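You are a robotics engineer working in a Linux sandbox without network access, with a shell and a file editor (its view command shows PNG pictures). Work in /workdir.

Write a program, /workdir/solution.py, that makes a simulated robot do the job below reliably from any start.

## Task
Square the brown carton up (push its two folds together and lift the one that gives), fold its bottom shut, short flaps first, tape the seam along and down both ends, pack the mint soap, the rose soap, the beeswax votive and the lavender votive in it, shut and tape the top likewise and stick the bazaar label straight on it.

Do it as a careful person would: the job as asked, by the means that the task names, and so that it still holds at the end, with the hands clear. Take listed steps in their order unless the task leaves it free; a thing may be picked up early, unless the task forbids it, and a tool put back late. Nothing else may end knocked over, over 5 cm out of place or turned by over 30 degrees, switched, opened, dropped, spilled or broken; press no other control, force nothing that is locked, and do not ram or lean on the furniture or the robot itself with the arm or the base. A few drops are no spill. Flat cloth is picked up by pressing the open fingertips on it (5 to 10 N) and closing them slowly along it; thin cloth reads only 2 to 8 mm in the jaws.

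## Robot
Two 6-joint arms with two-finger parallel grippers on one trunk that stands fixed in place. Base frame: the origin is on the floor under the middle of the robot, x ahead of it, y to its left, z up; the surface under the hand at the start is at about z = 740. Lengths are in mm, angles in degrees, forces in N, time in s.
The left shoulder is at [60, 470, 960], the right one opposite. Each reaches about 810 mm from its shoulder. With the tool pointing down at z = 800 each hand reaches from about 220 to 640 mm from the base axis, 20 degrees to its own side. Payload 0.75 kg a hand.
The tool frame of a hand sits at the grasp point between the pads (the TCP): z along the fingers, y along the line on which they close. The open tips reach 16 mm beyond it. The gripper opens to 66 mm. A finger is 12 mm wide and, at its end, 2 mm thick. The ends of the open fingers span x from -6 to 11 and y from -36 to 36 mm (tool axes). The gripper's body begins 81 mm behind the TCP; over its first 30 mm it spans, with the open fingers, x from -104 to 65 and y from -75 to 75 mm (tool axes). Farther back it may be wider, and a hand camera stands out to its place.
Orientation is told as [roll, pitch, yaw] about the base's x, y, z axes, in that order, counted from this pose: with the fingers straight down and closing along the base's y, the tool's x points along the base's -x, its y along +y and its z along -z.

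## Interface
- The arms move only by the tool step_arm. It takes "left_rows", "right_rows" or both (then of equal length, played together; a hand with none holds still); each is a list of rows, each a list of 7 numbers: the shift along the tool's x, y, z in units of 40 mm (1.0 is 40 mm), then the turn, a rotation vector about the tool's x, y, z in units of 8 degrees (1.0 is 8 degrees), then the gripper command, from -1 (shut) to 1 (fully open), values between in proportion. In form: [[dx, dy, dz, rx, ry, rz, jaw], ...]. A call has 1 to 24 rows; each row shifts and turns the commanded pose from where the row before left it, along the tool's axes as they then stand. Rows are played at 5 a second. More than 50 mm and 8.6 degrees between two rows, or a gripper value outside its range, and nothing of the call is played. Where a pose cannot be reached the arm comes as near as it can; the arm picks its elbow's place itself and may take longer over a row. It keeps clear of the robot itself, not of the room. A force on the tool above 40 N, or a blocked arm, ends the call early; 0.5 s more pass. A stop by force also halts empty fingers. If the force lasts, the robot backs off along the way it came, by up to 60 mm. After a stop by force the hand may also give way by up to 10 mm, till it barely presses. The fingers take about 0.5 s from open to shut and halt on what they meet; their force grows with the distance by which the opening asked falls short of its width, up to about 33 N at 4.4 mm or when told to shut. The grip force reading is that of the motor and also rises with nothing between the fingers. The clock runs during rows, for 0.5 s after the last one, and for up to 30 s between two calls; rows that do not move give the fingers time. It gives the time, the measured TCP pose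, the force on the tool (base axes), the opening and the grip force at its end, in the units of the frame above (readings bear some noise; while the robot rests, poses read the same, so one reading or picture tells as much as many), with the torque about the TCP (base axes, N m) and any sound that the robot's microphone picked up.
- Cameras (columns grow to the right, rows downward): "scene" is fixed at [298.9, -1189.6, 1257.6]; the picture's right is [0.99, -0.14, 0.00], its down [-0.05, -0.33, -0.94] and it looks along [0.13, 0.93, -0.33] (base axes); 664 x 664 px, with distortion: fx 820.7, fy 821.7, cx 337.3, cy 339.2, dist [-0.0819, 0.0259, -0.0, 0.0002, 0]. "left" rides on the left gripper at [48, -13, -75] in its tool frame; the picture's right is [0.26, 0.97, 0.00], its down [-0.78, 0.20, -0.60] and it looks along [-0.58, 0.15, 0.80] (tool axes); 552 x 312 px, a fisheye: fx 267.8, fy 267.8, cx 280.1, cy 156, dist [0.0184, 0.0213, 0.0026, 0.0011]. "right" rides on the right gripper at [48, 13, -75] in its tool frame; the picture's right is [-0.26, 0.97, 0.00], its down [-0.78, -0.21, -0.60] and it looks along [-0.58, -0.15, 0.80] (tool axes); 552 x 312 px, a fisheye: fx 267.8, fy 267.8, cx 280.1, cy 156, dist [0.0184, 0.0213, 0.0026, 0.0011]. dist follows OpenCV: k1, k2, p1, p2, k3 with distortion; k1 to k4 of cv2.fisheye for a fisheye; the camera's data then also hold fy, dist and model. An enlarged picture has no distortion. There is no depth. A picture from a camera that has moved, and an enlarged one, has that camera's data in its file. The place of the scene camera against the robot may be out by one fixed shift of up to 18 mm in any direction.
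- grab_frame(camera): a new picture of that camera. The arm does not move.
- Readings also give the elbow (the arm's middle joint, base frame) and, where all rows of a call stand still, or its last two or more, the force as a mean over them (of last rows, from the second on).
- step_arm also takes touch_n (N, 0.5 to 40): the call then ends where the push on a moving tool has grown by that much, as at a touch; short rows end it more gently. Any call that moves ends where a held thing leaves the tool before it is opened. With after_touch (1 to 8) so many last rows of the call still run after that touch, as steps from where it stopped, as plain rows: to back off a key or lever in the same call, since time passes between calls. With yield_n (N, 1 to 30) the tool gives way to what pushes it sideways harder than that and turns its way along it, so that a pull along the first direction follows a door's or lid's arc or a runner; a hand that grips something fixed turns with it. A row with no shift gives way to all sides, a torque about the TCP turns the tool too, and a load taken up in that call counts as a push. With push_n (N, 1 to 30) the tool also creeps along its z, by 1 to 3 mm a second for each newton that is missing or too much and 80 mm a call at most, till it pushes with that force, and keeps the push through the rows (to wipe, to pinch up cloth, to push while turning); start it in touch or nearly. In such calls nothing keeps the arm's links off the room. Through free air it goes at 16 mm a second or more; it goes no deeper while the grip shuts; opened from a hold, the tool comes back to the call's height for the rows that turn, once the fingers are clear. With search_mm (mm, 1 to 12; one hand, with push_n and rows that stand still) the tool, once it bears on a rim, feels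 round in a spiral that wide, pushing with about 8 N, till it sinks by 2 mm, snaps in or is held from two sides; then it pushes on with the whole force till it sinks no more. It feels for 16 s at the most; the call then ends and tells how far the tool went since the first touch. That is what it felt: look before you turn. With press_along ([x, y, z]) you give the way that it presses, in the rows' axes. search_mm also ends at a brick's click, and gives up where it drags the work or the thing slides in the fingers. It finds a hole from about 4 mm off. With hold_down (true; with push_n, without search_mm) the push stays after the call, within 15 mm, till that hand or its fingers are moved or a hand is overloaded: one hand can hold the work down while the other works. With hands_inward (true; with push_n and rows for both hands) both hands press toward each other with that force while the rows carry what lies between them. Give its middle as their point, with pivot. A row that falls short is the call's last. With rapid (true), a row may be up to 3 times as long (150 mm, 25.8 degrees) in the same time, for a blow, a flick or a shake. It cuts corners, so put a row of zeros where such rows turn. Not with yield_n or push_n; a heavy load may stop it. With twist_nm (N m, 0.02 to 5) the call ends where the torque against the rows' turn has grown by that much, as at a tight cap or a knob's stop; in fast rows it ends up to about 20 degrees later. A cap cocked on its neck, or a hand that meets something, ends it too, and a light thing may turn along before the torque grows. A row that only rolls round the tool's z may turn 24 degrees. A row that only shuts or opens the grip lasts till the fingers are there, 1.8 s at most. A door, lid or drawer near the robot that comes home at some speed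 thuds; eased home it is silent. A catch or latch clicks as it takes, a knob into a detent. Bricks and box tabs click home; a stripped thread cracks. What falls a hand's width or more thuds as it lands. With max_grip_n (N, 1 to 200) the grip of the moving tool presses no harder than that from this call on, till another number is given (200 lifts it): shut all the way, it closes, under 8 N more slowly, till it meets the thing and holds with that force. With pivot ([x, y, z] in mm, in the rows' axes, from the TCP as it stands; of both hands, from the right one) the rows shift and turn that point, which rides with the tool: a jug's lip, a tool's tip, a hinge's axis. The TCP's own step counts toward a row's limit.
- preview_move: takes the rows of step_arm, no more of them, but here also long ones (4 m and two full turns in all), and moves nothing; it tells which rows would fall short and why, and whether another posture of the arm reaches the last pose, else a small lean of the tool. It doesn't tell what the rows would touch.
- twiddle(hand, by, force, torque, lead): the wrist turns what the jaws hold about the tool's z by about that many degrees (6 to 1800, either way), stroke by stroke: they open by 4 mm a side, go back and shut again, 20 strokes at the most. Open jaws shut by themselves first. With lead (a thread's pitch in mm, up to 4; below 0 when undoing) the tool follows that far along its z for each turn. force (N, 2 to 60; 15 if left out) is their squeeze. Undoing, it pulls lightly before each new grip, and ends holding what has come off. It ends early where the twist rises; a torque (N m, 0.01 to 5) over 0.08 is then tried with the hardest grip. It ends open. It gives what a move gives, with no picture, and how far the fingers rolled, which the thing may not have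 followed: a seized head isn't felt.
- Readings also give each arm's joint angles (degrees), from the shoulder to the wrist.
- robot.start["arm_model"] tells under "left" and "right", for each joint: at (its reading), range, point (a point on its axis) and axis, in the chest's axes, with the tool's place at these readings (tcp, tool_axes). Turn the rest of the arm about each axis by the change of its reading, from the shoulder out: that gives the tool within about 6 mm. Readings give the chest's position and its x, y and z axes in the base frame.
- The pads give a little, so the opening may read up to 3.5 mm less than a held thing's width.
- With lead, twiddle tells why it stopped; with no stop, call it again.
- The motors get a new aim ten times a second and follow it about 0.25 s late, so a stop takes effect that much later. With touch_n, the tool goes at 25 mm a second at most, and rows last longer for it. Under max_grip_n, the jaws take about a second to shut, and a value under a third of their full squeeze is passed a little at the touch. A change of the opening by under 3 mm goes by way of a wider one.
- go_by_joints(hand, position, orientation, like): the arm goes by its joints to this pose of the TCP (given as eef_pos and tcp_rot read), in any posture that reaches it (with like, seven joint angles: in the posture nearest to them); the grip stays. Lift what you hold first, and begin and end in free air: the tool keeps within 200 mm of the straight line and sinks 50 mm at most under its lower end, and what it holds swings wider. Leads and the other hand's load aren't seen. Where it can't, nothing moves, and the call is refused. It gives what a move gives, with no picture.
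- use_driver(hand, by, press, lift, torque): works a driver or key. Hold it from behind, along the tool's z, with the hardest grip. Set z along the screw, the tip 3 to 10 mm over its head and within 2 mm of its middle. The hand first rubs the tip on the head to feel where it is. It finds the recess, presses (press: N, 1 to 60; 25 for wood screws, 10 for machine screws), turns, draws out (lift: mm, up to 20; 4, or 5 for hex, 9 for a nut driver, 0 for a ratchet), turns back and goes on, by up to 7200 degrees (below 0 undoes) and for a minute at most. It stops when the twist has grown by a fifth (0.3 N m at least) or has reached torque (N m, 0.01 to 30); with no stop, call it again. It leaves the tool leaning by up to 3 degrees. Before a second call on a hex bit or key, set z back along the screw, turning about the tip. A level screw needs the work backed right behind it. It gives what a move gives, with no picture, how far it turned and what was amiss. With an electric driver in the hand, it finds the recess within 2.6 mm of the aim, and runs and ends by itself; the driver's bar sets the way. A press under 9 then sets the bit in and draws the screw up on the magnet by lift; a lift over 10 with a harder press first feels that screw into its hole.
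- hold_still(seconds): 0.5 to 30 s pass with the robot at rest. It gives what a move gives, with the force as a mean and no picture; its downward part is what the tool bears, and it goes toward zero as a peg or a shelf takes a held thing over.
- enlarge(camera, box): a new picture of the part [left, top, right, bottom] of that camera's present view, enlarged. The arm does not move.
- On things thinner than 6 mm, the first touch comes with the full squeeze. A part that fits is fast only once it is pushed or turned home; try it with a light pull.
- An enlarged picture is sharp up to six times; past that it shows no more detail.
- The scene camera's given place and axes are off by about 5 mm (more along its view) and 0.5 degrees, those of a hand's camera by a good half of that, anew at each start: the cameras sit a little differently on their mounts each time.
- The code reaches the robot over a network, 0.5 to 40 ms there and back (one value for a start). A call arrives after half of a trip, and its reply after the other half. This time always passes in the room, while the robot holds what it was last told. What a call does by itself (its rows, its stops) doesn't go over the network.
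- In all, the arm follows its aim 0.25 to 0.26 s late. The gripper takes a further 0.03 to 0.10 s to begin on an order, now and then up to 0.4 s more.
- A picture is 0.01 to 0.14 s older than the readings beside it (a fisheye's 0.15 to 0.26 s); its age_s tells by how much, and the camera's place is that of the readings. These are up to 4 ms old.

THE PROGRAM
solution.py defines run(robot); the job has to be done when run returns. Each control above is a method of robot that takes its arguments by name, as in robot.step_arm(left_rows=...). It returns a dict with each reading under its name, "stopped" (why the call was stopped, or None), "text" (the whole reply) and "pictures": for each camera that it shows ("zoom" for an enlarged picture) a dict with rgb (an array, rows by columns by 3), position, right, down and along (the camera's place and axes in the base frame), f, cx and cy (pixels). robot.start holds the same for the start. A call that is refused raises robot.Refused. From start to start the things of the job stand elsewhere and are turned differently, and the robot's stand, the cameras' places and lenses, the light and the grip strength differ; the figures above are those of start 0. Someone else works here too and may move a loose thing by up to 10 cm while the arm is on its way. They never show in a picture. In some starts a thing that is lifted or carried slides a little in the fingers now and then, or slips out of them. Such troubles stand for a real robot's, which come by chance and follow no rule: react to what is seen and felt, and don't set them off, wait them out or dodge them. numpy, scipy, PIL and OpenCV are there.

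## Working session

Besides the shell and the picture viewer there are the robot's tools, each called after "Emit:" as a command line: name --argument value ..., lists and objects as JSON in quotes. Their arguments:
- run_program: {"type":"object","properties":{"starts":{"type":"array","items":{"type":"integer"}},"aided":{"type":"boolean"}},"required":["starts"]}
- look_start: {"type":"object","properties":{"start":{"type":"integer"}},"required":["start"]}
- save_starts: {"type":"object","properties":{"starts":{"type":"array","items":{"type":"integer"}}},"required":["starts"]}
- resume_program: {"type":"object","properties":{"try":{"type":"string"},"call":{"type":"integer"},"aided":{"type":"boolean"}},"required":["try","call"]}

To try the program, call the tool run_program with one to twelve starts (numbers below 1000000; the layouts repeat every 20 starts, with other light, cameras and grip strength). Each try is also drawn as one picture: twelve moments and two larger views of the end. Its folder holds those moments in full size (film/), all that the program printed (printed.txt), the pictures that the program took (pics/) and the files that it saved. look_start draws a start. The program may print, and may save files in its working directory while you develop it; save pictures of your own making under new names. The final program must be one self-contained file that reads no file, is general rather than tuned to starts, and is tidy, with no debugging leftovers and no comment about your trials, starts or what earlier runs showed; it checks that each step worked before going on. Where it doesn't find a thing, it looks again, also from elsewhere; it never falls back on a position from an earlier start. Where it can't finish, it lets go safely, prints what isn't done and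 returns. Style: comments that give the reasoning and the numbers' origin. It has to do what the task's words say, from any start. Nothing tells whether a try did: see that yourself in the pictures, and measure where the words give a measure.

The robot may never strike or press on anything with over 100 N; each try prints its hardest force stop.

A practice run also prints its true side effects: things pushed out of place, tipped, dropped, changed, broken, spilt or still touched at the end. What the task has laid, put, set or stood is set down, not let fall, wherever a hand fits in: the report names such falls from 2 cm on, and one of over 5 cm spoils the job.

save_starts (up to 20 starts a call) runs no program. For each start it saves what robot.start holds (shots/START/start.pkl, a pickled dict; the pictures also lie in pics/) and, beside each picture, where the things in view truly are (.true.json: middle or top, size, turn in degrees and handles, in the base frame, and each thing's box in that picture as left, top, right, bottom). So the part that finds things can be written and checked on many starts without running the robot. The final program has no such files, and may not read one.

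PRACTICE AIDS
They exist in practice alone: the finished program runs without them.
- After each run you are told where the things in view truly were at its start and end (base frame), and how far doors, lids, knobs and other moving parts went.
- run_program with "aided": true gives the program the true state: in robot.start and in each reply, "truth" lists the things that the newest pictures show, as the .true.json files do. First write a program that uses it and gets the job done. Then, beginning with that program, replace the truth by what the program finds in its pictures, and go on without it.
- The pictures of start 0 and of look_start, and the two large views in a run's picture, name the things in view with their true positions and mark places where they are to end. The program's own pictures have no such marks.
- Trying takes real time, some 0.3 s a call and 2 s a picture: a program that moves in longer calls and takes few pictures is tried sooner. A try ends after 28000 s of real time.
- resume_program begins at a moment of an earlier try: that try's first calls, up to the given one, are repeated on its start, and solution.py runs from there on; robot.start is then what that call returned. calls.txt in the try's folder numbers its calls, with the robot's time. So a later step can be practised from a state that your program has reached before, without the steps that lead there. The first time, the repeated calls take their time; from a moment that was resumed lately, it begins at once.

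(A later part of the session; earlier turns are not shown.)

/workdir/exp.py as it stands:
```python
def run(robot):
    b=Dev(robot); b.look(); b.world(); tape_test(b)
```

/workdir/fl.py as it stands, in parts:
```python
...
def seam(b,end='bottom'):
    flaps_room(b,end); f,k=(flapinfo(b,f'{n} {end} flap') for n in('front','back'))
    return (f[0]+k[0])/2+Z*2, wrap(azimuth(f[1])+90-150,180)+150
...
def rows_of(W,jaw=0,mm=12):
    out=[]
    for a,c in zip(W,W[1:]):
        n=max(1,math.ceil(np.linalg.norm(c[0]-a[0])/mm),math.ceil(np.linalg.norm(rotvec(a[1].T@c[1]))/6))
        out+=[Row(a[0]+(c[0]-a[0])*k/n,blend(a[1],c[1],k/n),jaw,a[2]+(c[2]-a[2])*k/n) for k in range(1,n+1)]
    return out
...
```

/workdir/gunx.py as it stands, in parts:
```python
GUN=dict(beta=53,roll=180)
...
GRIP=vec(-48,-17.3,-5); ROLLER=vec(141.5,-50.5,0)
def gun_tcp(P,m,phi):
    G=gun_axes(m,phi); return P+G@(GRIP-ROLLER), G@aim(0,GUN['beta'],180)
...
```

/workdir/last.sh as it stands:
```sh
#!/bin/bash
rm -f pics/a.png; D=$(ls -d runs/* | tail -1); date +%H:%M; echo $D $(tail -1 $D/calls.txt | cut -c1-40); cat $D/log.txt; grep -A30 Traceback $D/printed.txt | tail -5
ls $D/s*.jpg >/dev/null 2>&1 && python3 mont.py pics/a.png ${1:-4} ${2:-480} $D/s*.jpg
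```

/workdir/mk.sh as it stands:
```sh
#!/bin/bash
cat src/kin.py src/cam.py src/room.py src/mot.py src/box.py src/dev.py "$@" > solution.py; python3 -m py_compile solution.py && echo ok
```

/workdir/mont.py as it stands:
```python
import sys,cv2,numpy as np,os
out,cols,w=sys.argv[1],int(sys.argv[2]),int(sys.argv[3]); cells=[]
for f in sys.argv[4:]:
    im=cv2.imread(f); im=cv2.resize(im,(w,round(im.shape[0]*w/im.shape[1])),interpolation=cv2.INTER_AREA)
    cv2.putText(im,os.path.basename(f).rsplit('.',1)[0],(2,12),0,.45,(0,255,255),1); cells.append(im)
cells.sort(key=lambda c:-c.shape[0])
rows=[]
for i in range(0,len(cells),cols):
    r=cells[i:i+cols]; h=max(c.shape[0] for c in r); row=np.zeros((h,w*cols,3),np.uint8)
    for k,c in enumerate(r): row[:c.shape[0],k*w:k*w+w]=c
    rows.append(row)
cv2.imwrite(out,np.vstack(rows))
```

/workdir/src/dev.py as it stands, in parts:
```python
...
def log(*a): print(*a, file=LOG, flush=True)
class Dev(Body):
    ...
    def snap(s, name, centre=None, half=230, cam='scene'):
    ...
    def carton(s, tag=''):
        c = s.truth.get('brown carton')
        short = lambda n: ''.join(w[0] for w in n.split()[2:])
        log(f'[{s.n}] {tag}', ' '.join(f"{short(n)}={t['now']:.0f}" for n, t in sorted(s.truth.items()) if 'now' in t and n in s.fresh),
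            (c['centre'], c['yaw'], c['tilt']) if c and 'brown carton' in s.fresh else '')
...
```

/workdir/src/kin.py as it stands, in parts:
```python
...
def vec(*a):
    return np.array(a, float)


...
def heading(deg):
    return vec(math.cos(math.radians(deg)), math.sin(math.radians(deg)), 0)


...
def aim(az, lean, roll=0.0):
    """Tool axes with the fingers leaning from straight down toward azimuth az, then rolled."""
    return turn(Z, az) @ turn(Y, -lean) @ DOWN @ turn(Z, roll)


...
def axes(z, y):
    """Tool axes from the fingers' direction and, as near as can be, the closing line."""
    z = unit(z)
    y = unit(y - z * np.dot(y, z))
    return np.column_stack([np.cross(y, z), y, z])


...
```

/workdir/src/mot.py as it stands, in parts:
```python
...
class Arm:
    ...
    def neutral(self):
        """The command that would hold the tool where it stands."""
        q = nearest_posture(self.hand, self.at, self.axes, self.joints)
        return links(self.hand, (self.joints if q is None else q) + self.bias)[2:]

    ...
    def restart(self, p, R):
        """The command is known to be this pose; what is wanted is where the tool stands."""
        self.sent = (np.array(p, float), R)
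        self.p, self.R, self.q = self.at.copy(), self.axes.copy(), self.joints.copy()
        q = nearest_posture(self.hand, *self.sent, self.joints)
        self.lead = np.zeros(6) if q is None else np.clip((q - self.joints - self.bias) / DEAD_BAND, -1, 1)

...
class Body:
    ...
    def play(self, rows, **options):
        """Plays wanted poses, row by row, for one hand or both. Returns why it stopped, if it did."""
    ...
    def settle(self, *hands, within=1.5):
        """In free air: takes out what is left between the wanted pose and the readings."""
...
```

```bash
cd /workdir && cat sq.py fl.py; cat ut.py dry.py
```

```text
def square(b,top=134):
    L,Rr=b.left,b.right
    az=b.truth['brown carton inside']['yaw']; u=heading(az); w=vec(-u[1],u[0],0)
    F=np.array(b.truth['brown carton back wall']['centre'])-u*260; F[2]=740
    C=lambda a,bb,z: F+u*a+w*bb+Z*z
    RL=aim(az,45,-90); RR=aim(az+180,32,90)
    b.move_both([(None,None,0)],[(None,None,0)])
    b.swing('left',tcp(C(0,-5,70),RL),RL); b.swing('right',tcp(C(392,-5,70),RR),RR)
    b.move_both([(tcp(C(0,-5,24),RL),)],[(tcp(C(392,-5,14),RR),)])
    b.feel({'right':-Z},30,step=2,lag=2)
    zr=Rr.at[2]
    at=lambda p,z: vec(p[0],p[1],z)
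    b.move('right',(at(Rr.p,zr+12),),(at(Rr.p,zr+7),),speed=40)
    b.move('left',(tcp(C(-8,-5,14),RL),))
    b.feel({'left':-Z},30,step=2,lag=2)
    if not b.feel({'right':-u},60,step=4,lag=3): raise Trouble('no fold')
    Rr.p=at(Rr.at,Rr.p[2]); P0=Rr.p.copy(); L0=L.at+L.R[:,2]*16
    arc=lambda t: P0+u*150*(cosd(t)-1)+Z*150*(sind(t)-.035)
    def push(f,*ts):
        d=unit(arc(ts[-1])-L.p); L.push=d*f*.7; Rr.push=-d*f
        b.move_both([(L.p,),(L.p,)],[(arc(t),) for t in ts]+[(arc(ts[-1]),)],speed=60); b.show((f,ts[-1])); b.look('right'); b.carton()
    push(5,2); push(5,12); push(13,12); push(7,16,20); push(4,30,40);  push(1,50,60); push(0,70,80,90)
    b.move('right',(arc(90)-Z*2,))
    b.move('left',(L.p+Z*8-u*5,),(L.p-u*60+Z*90,),speed=80); b.look('right'); b.carton()
    b.move('right',*[(arc(t)-Z*2,) for t in np.linspace(90,top,6)],(None,),speed=50); b.look(); b.carton(); b.show()
    b.move('right',*[(arc(t)-Z*1.5,) for t in np.linspace(top,90,6)],(arc(90)+Z*40,),speed=50); b.look(); b.carton()
def tube(b):
    T=b.truth; l=np.array(T['brown carton left wall']['centre']); r=np.array(T['brown carton right wall']['centre'])
    return (l+r)/2, azimuth(r-l)
def carry(b,poses,f=5,speed=90):
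    """poses: (left tip middle, left R, right tip, right R) waypoints"""
    rows={'left':[],'right':[]}
    for a,c in zip(poses,poses[1:]):
        n=max(1,math.ceil(max(np.linalg.norm(c[0]-a[0])*5/speed,np.linalg.norm(c[2]-a[2])*5/speed,np.linalg.norm(rotvec(a[1].T@c[1]))/5,np.linalg.norm(rotvec(a[3].T@c[3]))/5)))
        for k in range(1,n+1):
            t=k/n; l=a[0]+(c[0]-a[0])*t; r=a[2]+(c[2]-a[2])*t; Rl=blend(a[1],c[1],t); Rr=blend(a[3],c[3],t); d=unit(r-l)
            rows['left'].append(Row(tcp(l,Rl),Rl,b.left.jaw,d*f)); rows['right'].append(Row(tcp(r,Rr),Rr,b.right.jaw,-d*f))
    return b.play(rows)
def tip(a): return a.p+a.R[:,2]*16
def part(b,n): return np.array(b.truth['brown carton '+n]['centre'],float)
def stand(b,goal,gaz):
    L,Rr=b.left,b.right; b.look()
    az=b.truth['brown carton']['yaw']; u=heading(az); w=heading(az+90)
    P=part(b,'back bottom flap')
    H=vec(P[0]+20,min(P[1],-130),1025); G=vec(*goal,1000)+heading(gaz+90)*75
    def way(roll): return [(P-w*70+Z*100,aim(az+90,85,roll)),(P-w*70,aim(az+90,85,roll)),(P,aim(az+90,85,roll)),(P+Z*50,aim(az+90,85,roll)),(P+(H-P)*.8,aim(az+90,55,roll)),(H,aim(az+90,-5,roll)),(G,aim(gaz+90,-5,roll)),(G-Z*44,aim(gaz+90,-5,roll))]
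    opts=[(*best_posture('right',way(r)),r) for r in (90,-90)]; log(opts)
    _,q,roll=min(opts,key=lambda a:a[0]); W=way(roll)
    b.world(); b.room['carton']=block((part(b,'back wall')+b.truth['brown carton']['centre'])/2,az,(250,251,157))
    b.move('left',(L.p+Z*100+Y*60,))
    b.go('right',*W[0],jaw=60,like=q); b.move('right',W[1],W[2],speed=100); b.look()
    b.move('right',(None,None,0),(None,),(None,)); b.show('pinch',['right']); b.look(); b.carton()
    b.move('right',W[3],speed=80); b.look(); b.carton()
    b.move('right',W[4],W[5],speed=100); b.look(); b.carton()
    b.move('right',W[6],speed=100); b.look(); b.carton()
    b.move('right',W[7],speed=40); b.look(); b.carton(); b.show('down',['right'])
    b.move('right',(None,None,40),(None,),(G+Z*40,)); b.snap('stands',G-Z*100,260); b.carton()
    for n in ('left wall','right wall','front wall','back wall'):
        if 'brown carton '+n in b.truth: log(n,part(b,n))

def carton_truth(b,rim):
    b.look(); b.world()
    T=b.truth; f=np.array(T['brown carton']['centre']); bk=part(b,'back wall')
    c=Carton((f+bk)/2,wrap(T['brown carton']['yaw']-150,180)+150,rim); b.room.update(c.boxes()); log('carton',c.p,c.yaw); return c
def fold_pair(b,c,sides,top,r=50):
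    plan={}
    for hand,k in sides.items():
        tips=[c.on_flap(k,c.folds[k],r)+c.out(k)*22+Z*40,c.on_flap(k,c.folds[k],r)+c.out(k)*22]+[c.on_flap(k,a,r) for a in np.linspace(c.folds[k],top,7)]
        ways=[([(tcp(t,R),R) for t in tips],-abs(d)/10) for d in (-80,-60,-40,-20,0,20,40,60,80) for lean in (15,30,45) for roll in (0,90,-90,180) for R in [aim(azimuth(-c.out(k))+d,lean,roll)]]
        # the pushed flap must be met by the tip only
        plan[hand]=pick(b,hand,ways,skip=(f'carton flap {k}',))
        R=plan[hand][2][0][1]; log(hand,plan[hand][:2],plan[hand][3],'az',azimuth(R[:,2]),'lean',math.degrees(math.acos(-R[2,2])))
    for hand,(_,_,poses,q) in plan.items(): b.go(hand,*poses[0],jaw=0,like=q)
    P={h:plan[h][2] for h in plan}; M=c.p+Z*c.rim
    for i,j in ((1,2),(2,5),(5,7),(7,9)):
        b.move_both(P['left'][i:j],P['right'][i:j],speed=60); b.snap('f',M,200); b.carton(); b.show()
    b.move_both([(b.left.p+Z*60,)],[(b.right.p+Z*60,)],speed=60); b.snap('up',M,200); b.carton()
def flapinfo(b,name):
    t=b.truth['brown carton '+name]; H=np.array(t['pivot'],float); a=unit(t['axis'])
    o=unit(np.cross(Z,a)); return H,o,t['now']
def on(H,o,a,r,off=0): return H+r*(Z*cosd(a)-o*sind(a))+off*(o*cosd(a)+Z*sind(a))
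def flaps_room(b,end='bottom'):
    b.look()
    for n in [n for n in b.room if 'carton' in n]: del b.room[n]
    for s in ('left','right','front','back'):
        n=f'{s} {end} flap'
        if 'brown carton '+n not in b.truth: continue
        H,o,a=flapinfo(b,n); w=LONG if s in('front','back') else WIDE; R=turn(Z,azimuth(o))@turn(Y,-a)
        b.room['carton '+n]=Box(H+R@vec(0,0,37.5),R,vec(1.7,w/2,37.5))
        b.room['carton wall '+s]=block(vec(H[0],H[1],(H[2]+740)/2),azimuth(o),(3.4,w,H[2]-740))
def report(hand,plan):
    R=plan[2][0][1]; log(hand,'worth/gap',np.array(plan[:2]),'q',plan[3],'az %.0f lean %.0f'%(azimuth(R[:,2]),math.degrees(math.acos(min(1,-R[2,2])))))
def bend(b,hand,name,top=45,M=None,r=45,end='bottom'):
    flaps_room(b,end); H,o,a0=flapinfo(b,name); az=azimuth(o); arm=b.arms[hand]; log(name,H,az,a0); e=np.cross(Z,o)
    def way(roll,beta,s):
        def P(a,rr=r):
            R=aim(az,a,roll)@turn(Y,beta); return tcp(on(H,o,a,rr)+e*s,R),R
        return [P(a0,110),P(a0)]+[P(a) for a in np.linspace(a0,top,6)[1:]]
    plan=pick(b,hand,[(way(ro,be,s),-abs(be)/10-abs(s)/10) for ro in (90,-90) for be in (0,-15,15,-30,30,-45,45) for s in (0,-25,25)],skip=('carton '+name,),other=b.other(hand))
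    report(hand,plan); _,_,W,q=plan
    b.go(hand,*W[0],jaw=50,like=q); b.move(hand,W[1],speed=80)
    b.move(hand,(None,None,0),(None,),(None,)); b.show('pinch',[hand]); b.snap('pinch',M,200); b.carton()
    b.move(hand,*W[2:],speed=60,spin=20); b.show('bent',[hand]); b.snap('bent',M,200); b.carton()
    b.move(hand,(None,None,30),(None,),(arm.p+(Z*cosd(top)-o*sind(top))*45,)); b.look(); b.carton('set')
def press(b,hand,name,deep,M,r=55,end='bottom'):
    flaps_room(b,end); H,o,a0=flapinfo(b,name); arm=b.arms[hand]
    def way(R):
        return [(tcp(on(H,o,a0,r,15),R)+Z*40,R),(tcp(on(H,o,a0,r,15),R),R)]+[(tcp(on(H,o,a,r,3),R),R) for a in np.linspace(a0,max(deep),5)]
    plan=pick(b,hand,[(way(aim(az,le,ro)),-le/10) for az in range(0,360,30) for le in (5,15,25,35) for ro in (0,90,-90,180)],skip=('carton '+name,),other=b.other(hand))
    report(hand,plan); _,_,W,q=plan; R=W[0][1]
    P=lambda a,off=3: (tcp(on(H,o,a,r,off),R),R)
    b.go(hand,*W[0],jaw=0,like=q); b.move(hand,W[1])
    for d in deep:
        b.move(hand,*[P(a) for a in np.linspace(a0,d,8)],speed=70); b.show('deep',[hand]); b.snap('deep',M,200); b.carton(d)
        a0=max(a0,d-50)
        b.move(hand,*[P(a,6) for a in np.linspace(d,a0,4)],(P(a0,6)[0]+Z*30,),speed=70); b.look(); b.carton('set')
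    b.move(hand,(vec(*arm.p[:2],H[2]+70),))
def fork(b,hand,name,tau=40,last=100,M=None,r=48,end='bottom'):
    flaps_room(b,end); H,o,a0=flapinfo(b,name); az=azimuth(o); arm=b.arms[hand]; log(name,H,az,a0); e=np.cross(Z,o)
    def way(roll,beta,s,tend):
        def P(a,t,rr=r,jaw=0):
            R=aim(az,t,roll)@turn(Y,beta); n=o*cosd(t)+Z*sind(t)
            return tcp(on(H,o,a,rr,1.7)-n*max(jaw,3.4)/2+e*s,R),R,jaw
        W=[P(a0,a0,110),P(a0,a0)]+[P(a,a) for a in np.linspace(a0,tau,4)[1:]]
        for k in np.linspace(0,1,9)[1:]:
            a=tau+(last-tau)*k; t=tau+(tend-tau)*k
            W.append(P(a,t,jaw=3+(75-r)*sind(min(a-t,90))+8*k**3))
        return W
    ways={(ro,be,s,te):way(ro,be,s,te) for ro in (90,-90) for be in (0,-10,10,-20,20) for s in (0,-15,15) for te in (10,25)}
    plan=pick(b,hand,[([w[:2] for w in W],-abs(k[1])/10-abs(k[2])/10-k[3]/20) for k,W in ways.items()],skip=('carton '+name,'carton wall')+tuple('carton '+n for n in ('left','right') if name[0] in 'fb'),other=b.other(hand))
    report(hand,plan); _,_,W,q=plan; key,W=next((k,V) for k,V in ways.items() if V[0][0] is W[0][0]); log(key)
    b.go(hand,*W[0][:2],jaw=50,like=q); b.move(hand,W[1][:2],speed=80)
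    b.move(hand,(None,None,0),(None,),(None,)); b.show('pinch',[hand])
    b.move(hand,*W[2:5],speed=60,spin=25); b.look(); b.carton('bent')
    b.move(hand,*W[5:9],speed=60,spin=30); b.carton('mid')
    b.move(hand,*W[9:],speed=60,spin=30); b.show('down',[hand]); b.snap('down',M,200); b.carton('down')
    b.move(hand,(arm.p+Z*30+o*3,),(arm.p+Z*60+o*10,),(arm.p+Z*100+o*10,),speed=80); b.look(); b.carton('set')
def squeeze(b,hand,name,M,gaps=(40,28),end='bottom'):
    flaps_room(b,end); H,o,a0=flapinfo(b,name); az=azimuth(o); arm=b.arms[hand]; e=np.cross(Z,o)
    def way(roll,beta,s,t):
        R=aim(az,t,roll)@turn(Y,beta); P=lambda x,z:(tcp(H-o*x+Z*z+e*s,R),R)
        return [P(15,75),P(15,30),P(20,0),P(20,-20),P(17,-30),P(12,-40)]
    plan=pick(b,hand,[(way(ro,be,s,t),-abs(be)/10-abs(s)/10) for ro in (90,-90) for be in (0,-10,10,-20,20) for s in (0,-15,15) for t in (0,)],jaw=66,skip=('carton '+name,'carton wall'),other=b.other(hand))
    report(hand,plan); _,_,W,q=plan
    b.go(hand,*W[0],jaw=66,like=q); b.move(hand,*W[1:4],speed=70); b.look(); b.carton()
    for w,g in zip(W[4:],gaps):
        b.move(hand,(*w,g),(None,),(None,),speed=70); b.show('sq',[hand]); b.look(); b.carton()
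    b.move(hand,(*W[3],66),W[0],speed=70); b.look(); b.carton('set')
def pin(b,hand,name,tau=30,last=100,M=None,r=61,G=10,end='bottom'):
    flaps_room(b,end); H,o,a0=flapinfo(b,name); az=azimuth(o); arm=b.arms[hand]; log(name,H,az,a0); e=np.cross(Z,o)
    def way(roll,beta,s,tend):
        def P(a,t,rr=r):
            R=aim(az,t,roll)@turn(Y,beta); n=o*cosd(t)+Z*sind(t); g=(75-r)*sind(min(a-t,90))
            return tcp(on(H,o,a,rr)-n*g/2+e*s,R),R
        W=[P(a0,a0,110),P(a0,a0)]+[P(a,a) for a in np.linspace(a0,tau,4)[1:]]
        return W+[P(tau+(last-tau)*k,tau+(tend-tau)*k) for k in np.linspace(0,1,9)[1:]]
    ways={(ro,be,s,te):way(ro,be,s,te) for ro in (90,-90) for be in (0,-10,10,-20,20) for s in (0,-15,15) for te in (10,25)}
    plan=pick(b,hand,[(W,-abs(k[1])/10-abs(k[2])/10-k[3]/20) for k,W in ways.items()],skip=('carton '+name,'carton wall')+tuple('carton '+n for n in ('left','right') if name[0] in 'fb'),other=b.other(hand))
    report(hand,plan); _,_,W,q=plan; log(next(k for k,V in ways.items() if V is W))
    b.go(hand,*W[0],jaw=50,like=q); b.move(hand,W[1],speed=80)
    b.move(hand,(None,None,0),*[(None,)]*5,max_grip_n=G); b.show('pinch',[hand])
    b.move(hand,*W[2:5],speed=60,spin=25); b.look(); b.carton('bent')
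    b.move(hand,*W[5:9],speed=60,spin=30); b.carton('mid')
    b.move(hand,*W[9:],speed=60,spin=30); b.show('down',[hand]); b.snap('down',M,200); b.carton('down')
    b.move(hand,(None,None,40),(None,),(None,),(arm.p+Z*30-o*10,),(arm.p+Z*60,),(arm.p+Z*90,),speed=80,max_grip_n=200); b.look(); b.carton('set')
def lean_of(R): return math.degrees(math.acos(min(1,-R[2,2])))
def longs(b,M,r=55,end='bottom',top=93):
    flaps_room(b,end); F={n:flapinfo(b,f'{n} {end} flap') for n in('front','back')}
    names=sorted(F,key=lambda n:-F[n][1][1]); P={}
    for hand,n in zip(('left','right'),names):
        H,o,a0=F[n]
        tips=[on(H,o,a0,r,30)+Z*30,on(H,o,a0,r,20)]+[on(H,o,a,r,1.7+5*sind(a)) for a in np.linspace(a0,top,7)]
        ways=[([(tcp(t,R),R) for t in tips],-abs(d)/10-abs(le-45)/10) for d in (-40,-20,0,20,40) for le in (35,45,55,65) for ro in (0,90,-90) for R in [aim(azimuth(-o)+d,le,ro)]]
        plan=pick(b,hand,ways,skip=('carton',)); report(hand,plan); P[hand]=plan[2]
        b.go(hand,*plan[2][0],jaw=0,like=plan[3])
    for i,j in ((1,2),(2,5),(5,9)):
        b.move_both(P['left'][i:j],P['right'][i:j],speed=60); b.snap('f',M,200); b.carton()
    b.show()
    b.move_both(*[P[h][7:4:-1]+[(P[h][5][0]+Z*40,)] for h in SIDE],speed=60); b.snap('up',M,200); b.carton('set')
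def seam(b,end='bottom'):
    flaps_room(b,end); f,k=(flapinfo(b,f'{n} {end} flap') for n in('front','back'))
    return (f[0]+k[0])/2+Z*2, wrap(azimuth(f[1])+90-150,180)+150
def hold(b,M,s=40,end='bottom',deep=5):
    C,m=seam(b,end); T=C+heading(m)*s
    ways=[([(tcp(T+Z*z,R),R) for z in (85,50,0)],-abs(d)/3-le/10) for d in (0,-10,-20,-30,-40) for le in (40,50,55,60,65) for R in [aim(m+180+d,le,0)]]
    plan=pick(b,'left',ways,jaw=66,skip=('carton front','carton back')); report('left',plan); W=plan[2]
    b.go('left',*W[0],jaw=66,like=plan[3]); b.move('left',W[1],speed=80); b.snap('h0',M,200); b.snap('h0',cam='left')
    b.move('left',W[2],(W[2][0]-Z*deep,),speed=50); b.snap('hold',M,200); b.carton('hold'); b.show('',['left'])
def rows_of(W,jaw=0,mm=12):
    out=[]
    for a,c in zip(W,W[1:]):
        n=max(1,math.ceil(np.linalg.norm(c[0]-a[0])/mm),math.ceil(np.linalg.norm(rotvec(a[1].T@c[1]))/6))
        out+=[Row(a[0]+(c[0]-a[0])*k/n,blend(a[1],c[1],k/n),jaw,a[2]+(c[2]-a[2])*k/n) for k in range(1,n+1)]
    return out
def shut_longs(b,M,r=55,end='bottom'):
    C,m=seam(b,end); F={n:flapinfo(b,f'{n} {end} flap') for n in('front','back')}; e=heading(m)
    names=sorted(F,key=lambda n:-F[n][1][1]); P={}; O=np.zeros(3)
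    for hand,n,s in zip(('left','right'),names,(60,25)):
        H,o,a0=F[n]; H=H+e*s
        f=lambda a,rr=r:-(o*cosd(a)+Z*sind(a))*11*(.425*a+6*min(1,a/10))/rr
        tips=[(on(H,o,0,r,30)+Z*30,O),(on(H,o,0,r,20),O),(on(H,o,0,r,1.7),O)]+[(on(H,o,a,r,1.7+5*sind(a)),f(a)) for a in (15,30,45)]
        if hand=='left': tips+=[(on(H,o,a,r,1.7+5*sind(a)),f(a)) for a in (50,55,60)]+[(H-o*72+Z*24,-Z*6),(H-o*92+Z*14,-Z*6),(H-o*92+Z*6,-Z*10)]
        else: tips+=[(on(H,o,a,r,1.7+5*sind(a)),f(a)) for a in (60,75,90)]+[(on(H,o,90,r,6),f(90)*1.3)]*3
        ways=[([(tcp(t,R),R) for t,_ in tips],-abs(d)/10-abs(le-(65 if hand=='left' else 40))/5) for d in (-20,0,20,40) for le in ((60,65,70) if hand=='left' else (30,40,50)) for ro in ((180,) if hand=='left' else (0,)) for R in [aim(azimuth(-o)+d,le,ro)]]
        plan=pick(b,hand,ways,skip=('carton f','carton b')); report(hand,plan); P[hand]=[(*w,t[1]) for w,t in zip(plan[2],tips)]
        b.go(hand,*plan[2][0],jaw=0,like=plan[3])
    for i,j in ((0,5),(5,8),(8,11)):
        rows={h:[] for h in SIDE}
        for k in range(i,j):
            part={h:rows_of(P[h][k:k+2]) for h in SIDE}; n=max(map(len,part.values()))
            for h in SIDE: rows[h]+=part[h]+part[h][-1:]*(n-len(part[h]))
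        b.play(rows); b.snap('f',M,200); b.carton(); b.show()
    b.left.push=-Z*18; b.move('left',(None,),(None,))
    b.right.push=O; b.move('right',(None,),(b.right.p+Z*60,),speed=60); b.snap('held',M,200); b.snap('held',cam='left'); b.carton('held'); b.show()
def squeeze(b,hand,name,M,r=43,end='bottom'):
    flaps_room(b,end); H,o,a0=flapinfo(b,name); az=azimuth(o); arm=b.arms[hand]; e=np.cross(Z,o)
    def way(roll,beta,s):
        R=aim(az,0,roll)@turn(Y,beta)
        def P(x,z,jaw): return (tcp(H-o*(x-jaw/2)+Z*z+e*s,R),R,jaw)
        W=[P(r*sind(a0)-3,80,66),P(r*sind(a0)-3,r*cosd(a0)+12,66)]
        W+=[P(r*sind(a),r*cosd(a)+2,66) for a in np.linspace(a0,110,5)]
        return W+[P(33,-28,45),P(21,-37,26),P(9,-40,10)]
    ways={(ro,be,s):way(ro,be,s) for ro in (90,-90) for be in (0,-10,10) for s in (0,-12,12)}
    plan=pick(b,hand,[([w[:2] for w in W],-abs(k[1])/10-abs(k[2])/10) for k,W in ways.items()],jaw=66,skip=('carton '+name,'carton wall'),other=b.other(hand))
    report(hand,plan); _,_,W,q=plan; key,W=next((k,V) for k,V in ways.items() if V[0][0] is W[0][0]); log(key)
    b.go(hand,*W[0][:2],jaw=66,like=q); b.move(hand,*W[1:7],speed=70); b.show('sq',[hand]); b.look(); b.carton()
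    b.move(hand,*W[7:],(None,),(None,),speed=70); b.show('sq',[hand]); b.look(); b.carton()
    b.move(hand,W[8],W[7],W[6],W[5],(W[0][0]+Z*10,),speed=70); b.look(); b.carton('set')
def both(b,P,i,j):
    rows={h:[] for h in P}
    for k in range(i,j):
        part={h:rows_of(P[h][k:k+2]) for h in P}; n=max(map(len,part.values()))
        for h in P: rows[h]+=[part[h][min(len(part[h])-1,math.ceil((t+1)*len(part[h])/n)-1)] for t in range(n)]
    return b.play(rows)
def shut_longs(b,M,end='bottom'):
    C,m=seam(b,end); F={n:flapinfo(b,f'{n} {end} flap') for n in('front','back')}; e=heading(m); O=np.zeros(3); L,Rr=b.left,b.right
    nl,nr=sorted(F,key=lambda n:-F[n][1][1])
    def tipsof(n,s,*T):
        H,o,_=flapinfo(b,f'{n} {end} flap'); return [(H+e*s-o*x+Z*z,-o*fx-Z*fz) for x,z,fx,fz in T]
    plough=((-40,66,0,0),(-28,66,0,0),(-2,66,0,0),(30,62,3,0),(70,56,5,2),(110,46,4,4),(108,25,2,6),(106,8,1,12),(106,6,0,18))
    back=tipsof(nl,25,(-35,66,0,0),(-25,-15,0,0),(-5,-15,0,0),(-5,-15,2.5,0),(-5,-15,3.5,0),(-5,-15,2.5,0),(-5,-15,0,0),(-5,-15,0,0))
    plan=pick(b,'left',[([(tcp(t,R),R) for t,_ in back+tipsof(nl,62,*plough)],-abs(d)/10-abs(le-68)/5) for d in (0,20,30,40,50) for le in (60,65,70) for R in [aim(azimuth(-F[nl][1])+d,le,180)]],skip=('carton',)); report('left',plan)
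    RL=plan[2][0][1]; P={'left':[(tcp(t,RL),RL,f) for t,f in back]}; b.go('left',*P['left'][0][:2],jaw=0,like=plan[3])
    tips=tipsof(nr,15,(-35,90,0,0),(-25,62,0,0),(-2,62,0,0),(22,58,3,0),(54,48,4,3),(58,25,3,6),(50,5,0,11),(50,3,0,18))
    plan=pick(b,'right',[([(tcp(t,R),R) for t,_ in tips],-abs(d)/10-abs(le-40)/3) for d in (-20,0,20,40) for le in (35,40,45,50) for R in [aim(azimuth(-F[nr][1])+d,le,0)]],skip=('carton f','carton b'),other=b.other('left')); report('right',plan)
    P['right']=[(*w,t[1]) for w,t in zip(plan[2],tips)]; b.go('right',*plan[2][0],jaw=0,like=plan[3])
    for i,j in ((0,4),(4,7)): both(b,P,i,j); b.snap('r',M,200); b.carton(); b.show()
    P=[P['left'][-1],P['left'][1]]+[(tcp(t,RL),RL,f) for t,f in tipsof(nl,62,*plough)]
    for i,j in ((0,7),(6,8),(7,11)): b.play({'left':rows_of(P[i:j])}); b.snap('l',M,200); b.carton(); b.show('',['left'])
    Rr.push=O; b.move('right',(None,),(Rr.p+Z*60,),speed=60); b.snap('held',M,200); b.snap('held',cam='left'); b.carton('held')
import json,glob,pickle,sys,numpy as np,cv2
exec(open('/workdir/src/kin.py').read()); exec(open('/workdir/src/cam.py').read())
np.set_printoptions(suppress=True,linewidth=200,precision=1)
def load(stem):
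    d=json.load(open(stem+'.json')); d['rgb']=cv2.imread(stem+'.png')[...,::-1]; return View(d)
def truth(s):
    T={}
    for f in glob.glob(f'/workdir/shots/{s}/pics/*.true.json'):
        d=json.load(open(f))
        for t in (d if isinstance(d,list) else d['things']): T[t['name']]=t
    return T
def rectify(v,O,a,b,ra,rb,k):
    jj,ii=np.meshgrid(np.arange(ra[0],ra[1],1/k),np.arange(rb[1],rb[0],-1/k))
    px=v.pixels(O+jj[...,None]*a+ii[...,None]*b).astype(np.float32)
    return cv2.remap(np.ascontiguousarray(v.rgb[...,::-1]),px[...,0],px[...,1],cv2.INTER_CUBIC)
def records(run):
    f=open(glob.glob(f'/workdir/runs/{run}*')[-1]+'/rec.pkl','rb')
    while True:
        try: yield pickle.load(f)
        except EOFError: return
def torques(r,h):
    q=np.delete(np.array(r[h+'_joint angles']),2); pts,dirs,p,R=links(h,q)
    return q,np.cross(dirs,p-pts)@np.array(r[h+'_wrist_force'])/1000+dirs@np.array(r[h+'_torque'])
"""dry.py START: runs solution.py on a kinematic mock (no contacts) to catch reach errors."""
import sys,os,pickle,runpy,numpy as np
from ut import *
s=int(sys.argv[1]); st=pickle.load(open(f'/workdir/shots/{s}/start.pkl','rb')); st['truth']=list(truth(s).values())
st['truth'].append(dict(name='red tape gun',centre=[504,-451,769],yaw=10,tilt=0,handles=[]))
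for t in st['truth']:
    if os.environ.get('T') and t['name'] in eval(os.environ['T']): t['centre']=eval(os.environ['T'])[t['name']]
st['truth'].append(dict(name='brown carton',centre=[460,-40,742],yaw=-90,tilt=0))
if len(sys.argv)>3:
    T={t['name']:t for t in st['truth']}
    for n,name,kw,r in records(sys.argv[2]):
        if n<=int(sys.argv[3]):
            T.update({t['name']:t for t in r.get('truth') or []}); st.update({k:x for k,x in r.items() if k!='truth'})
    st['truth']=list(T.values())
os.makedirs('/tmp/dry',exist_ok=True); os.chdir('/tmp/dry')
G=runpy.run_path('/workdir/solution.py'); G=G['run'].__globals__
class Mock:
    class Refused(Exception): pass
    def __init__(m):
        m.start=st; m.t=0; m.n=0
        m.q={h:np.delete(np.array(st[h+'_joint angles']),2) for h in SIDE}
        m.c={h:links(h,m.q[h]+G['SAG'])[2:] for h in SIDE}; m.j={h:st[h+'_opening'] for h in SIDE}
    def reply(m,**k):
        r=dict(st); r['pictures']={}; r['text']=''; r['stopped']=None; r['t']=m.t; m.n+=1
        for h in SIDE:
            p,R=links(h,m.q[h])[2:]
            r[h+'_eef_pos']=p; r[h+'_tcp_rot']=to_rpy(R); r[h+'_joint angles']=np.insert(m.q[h],2,0); r[h+'_opening']=m.j[h]
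        r.update(k); return r
    def step_arm(m,**k):
        for h in SIDE:
            for row in k.get(h+'_rows',[]):
                p,R=m.c[h]; m.c[h]=p+R@np.array(row[:3])*40,R@from_rotvec(np.array(row[3:6])*8); m.j[h]=(row[6]+1)*33
                q=G['nearest_posture'](h,*m.c[h],m.q[h])
                if q is not None: m.q[h]=q-G['SAG']
        m.t+=.5+.2*len(k.get('left_rows') or k.get('right_rows')); return m.reply()
    def go_by_joints(m,hand,position,orientation,like):
        m.c[hand]=np.array(position),from_rpy(orientation); m.q[hand]=np.delete(like,2); m.t+=3; return m.reply()
    def grab_frame(m,camera): return m.reply(pictures={camera:st['pictures'][camera]})
    def enlarge(m,camera,box): return m.reply(pictures={'zoom':st['pictures'][camera]})
    def hold_still(m,seconds): return m.reply()
def feel(self,ways,reach,*a,**k):
    self.play({h:self.arms[h].plan([(self.arms[h].p+d*reach*.5,)],100,30) for h,d in ways.items()}); return set(ways)
G['Body'].feel=feel
m=Mock(); G['run'](m); print('dry ok',m.n,'calls',round(m.t),'s')
```

View /workdir/start0/pics/000_scene.png

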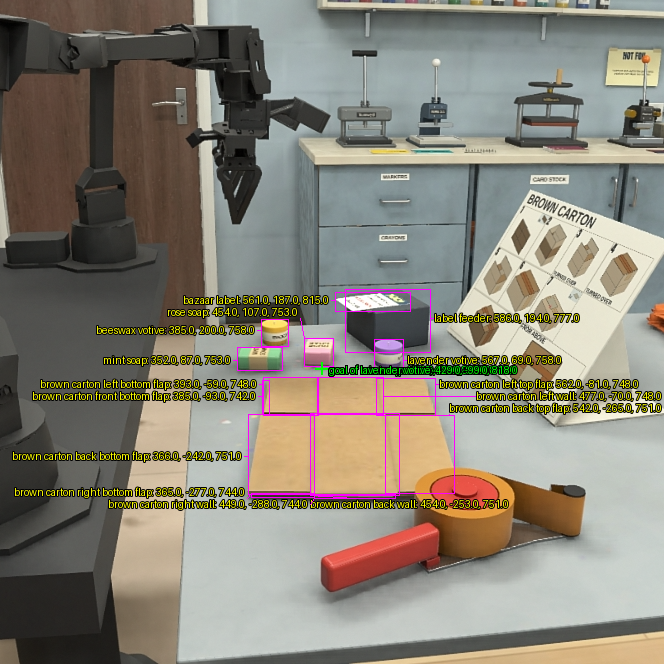

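```bash
cd /workdir && cat runs/051_start13/log.txt; ls runs/051_start13 runs/051_start13/pics | head -70
```

```text
[ 457.  -163.   918.5] 131.34777721969368
[6] near r p=[ 599.3 -318.  1059.3] e=[-0.6 -0.2 -0.1] F=[ 2.9  0.3 -9.3] o=21.7 q=[  6  23  67  30  66 -38]
[8]  bbf=90 btf=2 bw=93 fbf=90 lbf=90 lw=88 rbf=92 rtf=-0 rw=88 ([517.0, -115.0, 865.0], 131.0, 90)
  [9] heard: rip
[9] press r p=[ 584.2 -297.4 1060.5] e=[-1.8  4.6  1.1] F=[16.3 -1.2 -3.1] o=22.0 q=[  9  20  71  30  64 -38]
[10]  bbf=90 btf=2 bw=92 fbf=90 lbf=90 lw=88 rbf=92 rtf=-0 rw=88 ([517.0, -115.0, 865.0], 131.0, 90)
[11] up r p=[ 580.9 -295.1 1096.3] e=[-3.   4.6  0.8] F=[ 4.8 -2.8 -9.3] o=22.4 q=[ 10  20  64  28  69 -35]
[12]  bbf=90 btf=2 bw=92 fbf=90 lbf=90 lw=88 rbf=92 rtf=-0 rw=88 ([517.0, -115.0, 865.0], 131.0, 90)
[13] over r p=[ 544.2 -253.7 1128.8] e=[-4.5  6.   0.8] F=[15.8  5.5  2.6] o=21.9 q=[ 18  12  69  16  65 -26]
[14]  bbf=90 btf=2 bw=92 fbf=90 lbf=90 lw=88 rbf=92 rtf=-0 rw=88 ([517.0, -115.0, 865.0], 131.0, 90)
[19] feel right True [ 542.9 -252.1 1119.2] lag [0.3 0.1 1.6 3.3 6.2] F [13.8  4.4  3.6]
dz -0.7999999999999545
  [20] heard: snap, rip, rip, rip
[20] top r p=[ 464.2 -170.5 1122.4] e=[-7.5  1.6  1. ] F=[9.2 5.3 6.8] o=21.8 q=[36  4 80  0 58 -7]
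[21]  bbf=90 btf=2 bw=92 fbf=90 lbf=90 lw=88 rbf=92 rtf=-0 rw=88 ([517.0, -115.0, 865.0], 131.0, 90)
[22] free r p=[ 464.  -170.9 1122.8] e=[-7.7  1.2  1.4] F=[7.6 4.  3.3] o=21.8 q=[36  4 80  0 58 -6]
[23]  bbf=90 btf=3 bw=92 fbf=90 lbf=90 lw=88 rbf=92 rtf=-0 rw=88 ([516.0, -116.0, 866.0], 131.0, 90)
  [24] heard: rip, rip, rip
[24] end r p=[ 309.5    2.1 1083.2] e=[-8.9  0.  -4. ] F=[ -1.1 -11.   -1.7] o=23.1 q=[ 79  25  66 -53  81  25]
[25]  bbf=90 btf=3 bw=92 fbf=90 lbf=90 lw=88 rbf=92 rtf=-0 rw=88 ([515.0, -116.0, 866.0], 131.0, 90)
[25] gun  [344.0, -38.0, 1061.0] -48.0 88 True in tool [ 33.1 -22.6  41.1] [-21.1   3.2 -32.7] []
  [26] heard: rip
[26] down r p=[ 308.4   14.8 1042.2] e=[ 3.2 -2.3 22. ] F=[ 0.3  5.5 13.4] o=29.9 q=[ 81  28  71 -59  77  27]
[27]  bbf=90 btf=6 bw=92 fbf=90 lbf=90 lw=88 rbf=92 rtf=-0 rw=88 ([512.0, -119.0, 866.0], 131.0, 90)
[28] tilt r p=[ 339.4  -22.8 1079.7] e=[ 4.8 -6.5 36.3] F=[ 0.1  8.  18.6] o=31.1 q=[ 73  16  79 -48  66  28]
[29]  bbf=90 btf=6 bw=92 fbf=90 lbf=90 lw=88 rbf=92 rtf=-0 rw=88 ([512.0, -119.0, 866.0], 131.0, 90)
  [30] heard: snap
[30] tilt r p=[ 374.1  -62.4 1078.5] e=[  9.1 -11.5  29.2] F=[ 0.7 -1.9  3.1] o=27.2 q=[ 62   8  86 -32  54  23]
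[31]  bbf=90 btf=3 bw=92 fbf=90 lbf=91 lw=88 rbf=92 rtf=-0 rw=88 ([508.0, -123.0, 874.0], 131.0, 93)
[32] away r p=[ 342.   -31.2 1053.6] e=[-1.8 -4.4  4.3] F=[ -4.2 -10.   -7.3] o=22.1 q=[ 67  12  84 -31  57  33]
[33]  bbf=90 btf=1 bw=92 fbf=90 lbf=91 lw=88 rbf=92 rtf=-0 rw=88 ([589.0, -118.0, 866.0], 102.0, 90)
runs/051_start13:
calls.txt
film
film.png
log.txt
pics
printed.txt
rec.pkl
s008_near.jpg
s010_press.jpg
s012_up.jpg
s014_over.jpg
s021_top.jpg
s023_free.jpg
s025_end.jpg
s027_down.jpg
s029_tilt.jpg
s031_tilt.jpg
s033_away.jpg
solution.py

runs/051_start13/pics:
197_zoom.json
197_zoom.png
198_scene.json
198_scene.png
199_scene.json
199_scene.png
204_scene.json
204_scene.png
205_zoom.json
205_zoom.png
207_zoom.json
207_zoom.png
209_zoom.json
209_zoom.png
211_zoom.json
211_zoom.png
219_zoom.json
219_zoom.png
221_zoom.json
221_zoom.png
223_zoom.json
223_zoom.png
225_zoom.json
225_zoom.png
228_zoom.json
228_zoom.png
230_zoom.json
230_zoom.png
232_zoom.json
232_zoom.png
```

```bash
cd /workdir && cat > tp.py <<'E'
O3=np.zeros(3)
def gplay(b,C,e,W,mm=10,**k):
    """W: (s,z,phi,push along e,push down)"""
    Rr=b.right; P=[(Rr.p,Rr.R,Rr.push)]+[(*gun_tcp(C+e*w[0]+Z*w[1],e,w[2]),e*w[3]-Z*w[4]) for w in W]
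    return b.play({'right':rows_of(P,0,mm)},**k)
def roller(b):
    Rr=b.right; return Rr.at+Rr.axes@aim(0,GUN['beta'],180).T@(ROLLER-GRIP)
def tape_test(b):
    Rr=b.right; Rr.bias+=vec(0,-.35,-.2,0,0,0); Rr.restart(*Rr.neutral())
    C,m=seam(b); e=heading(m); log(C,m); M=C+Z*10
    G=lambda *W,**k: gplay(b,C,e,W,**k)
    def tell(tag): d=roller(b)-C; log(f'[{b.n}]',tag,vec(d@e,d@np.cross(Z,e),d[2]),'o',Rr.opening)
    def see(tag,s,half=75,z=-20): tell(tag); b.snap(tag,M+e*s+Z*z,half)
    G((-145,-45,15,0,0)); b.settle('right'); tell('near')
    G((-124,-45,15,0,0),(-124,-45,15,7,0),(-124,-45,15,7.1,0)); see('press',-110)
    G((-124,-12,12,7,0),mm=6); see('up',-110)
    G((-124,0,10,7,0),mm=4); see('up0',-110)
    G((-122,6,8,6,2),mm=3); see('c1',-110)
    G((-117,10,6,5,4),mm=3); see('c2',-110)
    G((-105,12,3,3,7),mm=3); see('c3',-110)
    G((-70,12,0,2,8),mm=6); see('top',-100)
    G((0,12,-5,2,8)); see('top',-50,130)
    b.carton()
E
./mk.sh gunx.py sq.py fl.py tp.py exp.py
```

```text
ok
```

Emit:
resume_program --try "050_start13" --call 164 --aided true

```text
start 13: the program ran to its end; ended at 220 s after 23 calls; force stops 0; side effects: bazaar carton back bottom is still touched; bazaar gun is still touched; bazaar carton front bottom is still touched; picture: runs/052_start13/film.png
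truly, at the start (base frame, mm): brown carton middle [460.0, -50.0, 742.0], turned -90.0 degrees; mint soap middle [413.0, 246.0, 753.0], turned -174.0 degrees; brown carton inside top [415.0, -50.0, 818.0], turned -90.0 degrees; rose soap middle [516.0, 263.0, 753.0], turned -86.0 degrees; beeswax votive middle [401.0, 97.0, 758.0], turned 82.0 degrees; lavender votive middle [643.0, 102.0, 758.0], turned 173.0 degrees; bazaar label middle [625.0, 220.0, 815.0], turned -90.0 degrees; brown carton front bottom flap middle [371.0, -50.0, 742.0], turned to 0.0 degrees (shut 90.0, open 0.0); brown carton left bottom flap middle [375.0, -15.0, 748.0], turned to 0.0 degrees (shut 90.0, open 0.0); brown carton back bottom flap middle [371.0, -200.0, 751.0], turned to 0.0 degrees (shut 90.0, open 0.0); brown carton left wall middle [460.0, -15.0, 748.0], turned to 2.0 degrees (shut 90.0, open 0.0); brown carton back wall middle [460.0, -200.0, 751.0], turned to 178.0 degrees (shut 90.0, open 0.0); brown carton right bottom flap middle [375.0, -235.0, 744.0], turned to -0.0 degrees (shut 90.0, open 0.0); label feeder middle [651.0, 220.0, 777.0], turned -90.0 degrees; brown carton right wall middle [460.0, -235.0, 744.0], turned to 2.0 degrees (shut 90.0, open 0.0); brown carton left top flap middle [545.0, -15.0, 748.0], turned to 0.0 degrees (shut 90.0, open 0.0)
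truly, at the end (base frame, mm): brown carton middle [517.0, -114.0, 865.0], turned 131.0 degrees; mint soap middle [413.0, 246.0, 753.0], turned -174.0 degrees; brown carton inside top [459.0, -165.0, 910.0], turned 131.0 degrees; rose soap middle [516.0, 263.0, 753.0], turned -86.0 degrees; beeswax votive middle [402.0, 118.0, 758.0], turned 81.0 degrees; lavender votive middle [643.0, 102.0, 758.0], turned 173.0 degrees; bazaar label middle [625.0, 220.0, 815.0], turned -90.0 degrees; brown carton right bottom flap middle [408.0, -108.0, 911.0], turned to 92.0 degrees (shut 90.0, open 0.0); brown carton back bottom flap middle [426.0, -185.0, 917.0], turned to 90.4 degrees (shut 90.0, open 0.0); red tape gun middle [476.0, -187.0, 1074.0], turned -23.0 degrees; brown carton right wall middle [384.0, -78.0, 866.0], turned to 87.5 degrees (shut 90.0, open 0.0); brown carton front bottom flap middle [488.0, -139.0, 916.0], turned to 90.3 degrees (shut 90.0, open 0.0); brown carton back wall middle [397.0, -210.0, 866.0], turned to 92.5 degrees (shut 90.0, open 0.0); brown carton left bottom flap middle [507.0, -217.0, 912.0], turned to 90.8 degrees (shut 90.0, open 0.0); brown carton right top flap middle [383.0, -78.0, 781.0], turned to -0.0 degrees (shut 90.0, open 0.0); brown carton back top flap middle [397.0, -210.0, 778.0], turned to 1.7 degrees (shut 90.0, open 0.0)
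truly, parts that move: brown carton front bottom flap turns from 90 (shut) to 0 (open) degrees: 0 at the start, 0 to 90.3 on the way, 90.3 at the end; brown carton left bottom flap turns from 90 (shut) to 0 (open) degrees: 0 at the start, 0 to 90.8 on the way, 90.8 at the end; brown carton back bottom flap turns from 90 (shut) to 0 (open) degrees: 0 at the start, 0 to 90.4 on the way, 90.4 at the end; brown carton left wall turns from 90 (shut) to 0 (open) degrees: 2 at the start, 2 to 2 on the way, 2 at the end; brown carton back wall turns from 90 (shut) to 0 (open) degrees: 178 at the start, 92.5 to 178 on the way, 92.5 at the end; brown carton right bottom flap turns from 90 (shut) to 0 (open) degrees: -0 at the start, -0 to 92 on the way, 92 at the end; brown carton right wall turns from 90 (shut) to 0 (open) degrees: 2 at the start, 2 to 87.5 on the way, 87.5 at the end; brown carton left top flap turns from 90 (shut) to 0 (open) degrees: 0 at the start, 0 to 0 on the way, 0 at the end
```

```bash
cd /workdir && ./last.sh 4 480
```

```text
20:30
runs/052_start13 187 219.5 s enlarge
[ 457.  -163.   918.5] 131.34777721969368
[6] near [-145.2    0.7  -48.5] o 21.7
  [7] heard: rip
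[7] press [-118.8    0.   -48.1] o 21.9
  [10] heard: rip
[10] up [-117.3    1.1  -14.9] o 22.2
[12] up0 [-115.3   -0.5    0.4] o 22.2
  [14] heard: rip
[14] c1 [-111.3   -1.4    4.9] o 22.2
[16] c2 [-110.5    2.7    6.1] o 22.2
[18] c3 [-110.7    7.8    4.8] o 22.2
[20] top [-104.5   12.7    5.5] o 22.9
  [22] heard: rip
[22] top [11.6  5.6 12.4] o 21.5
[23]  bbf=90 btf=2 bw=92 fbf=90 lbf=91 rbf=92 rtf=-0 rw=88 ([517.0, -114.0, 865.0], 131.0, 90)
```

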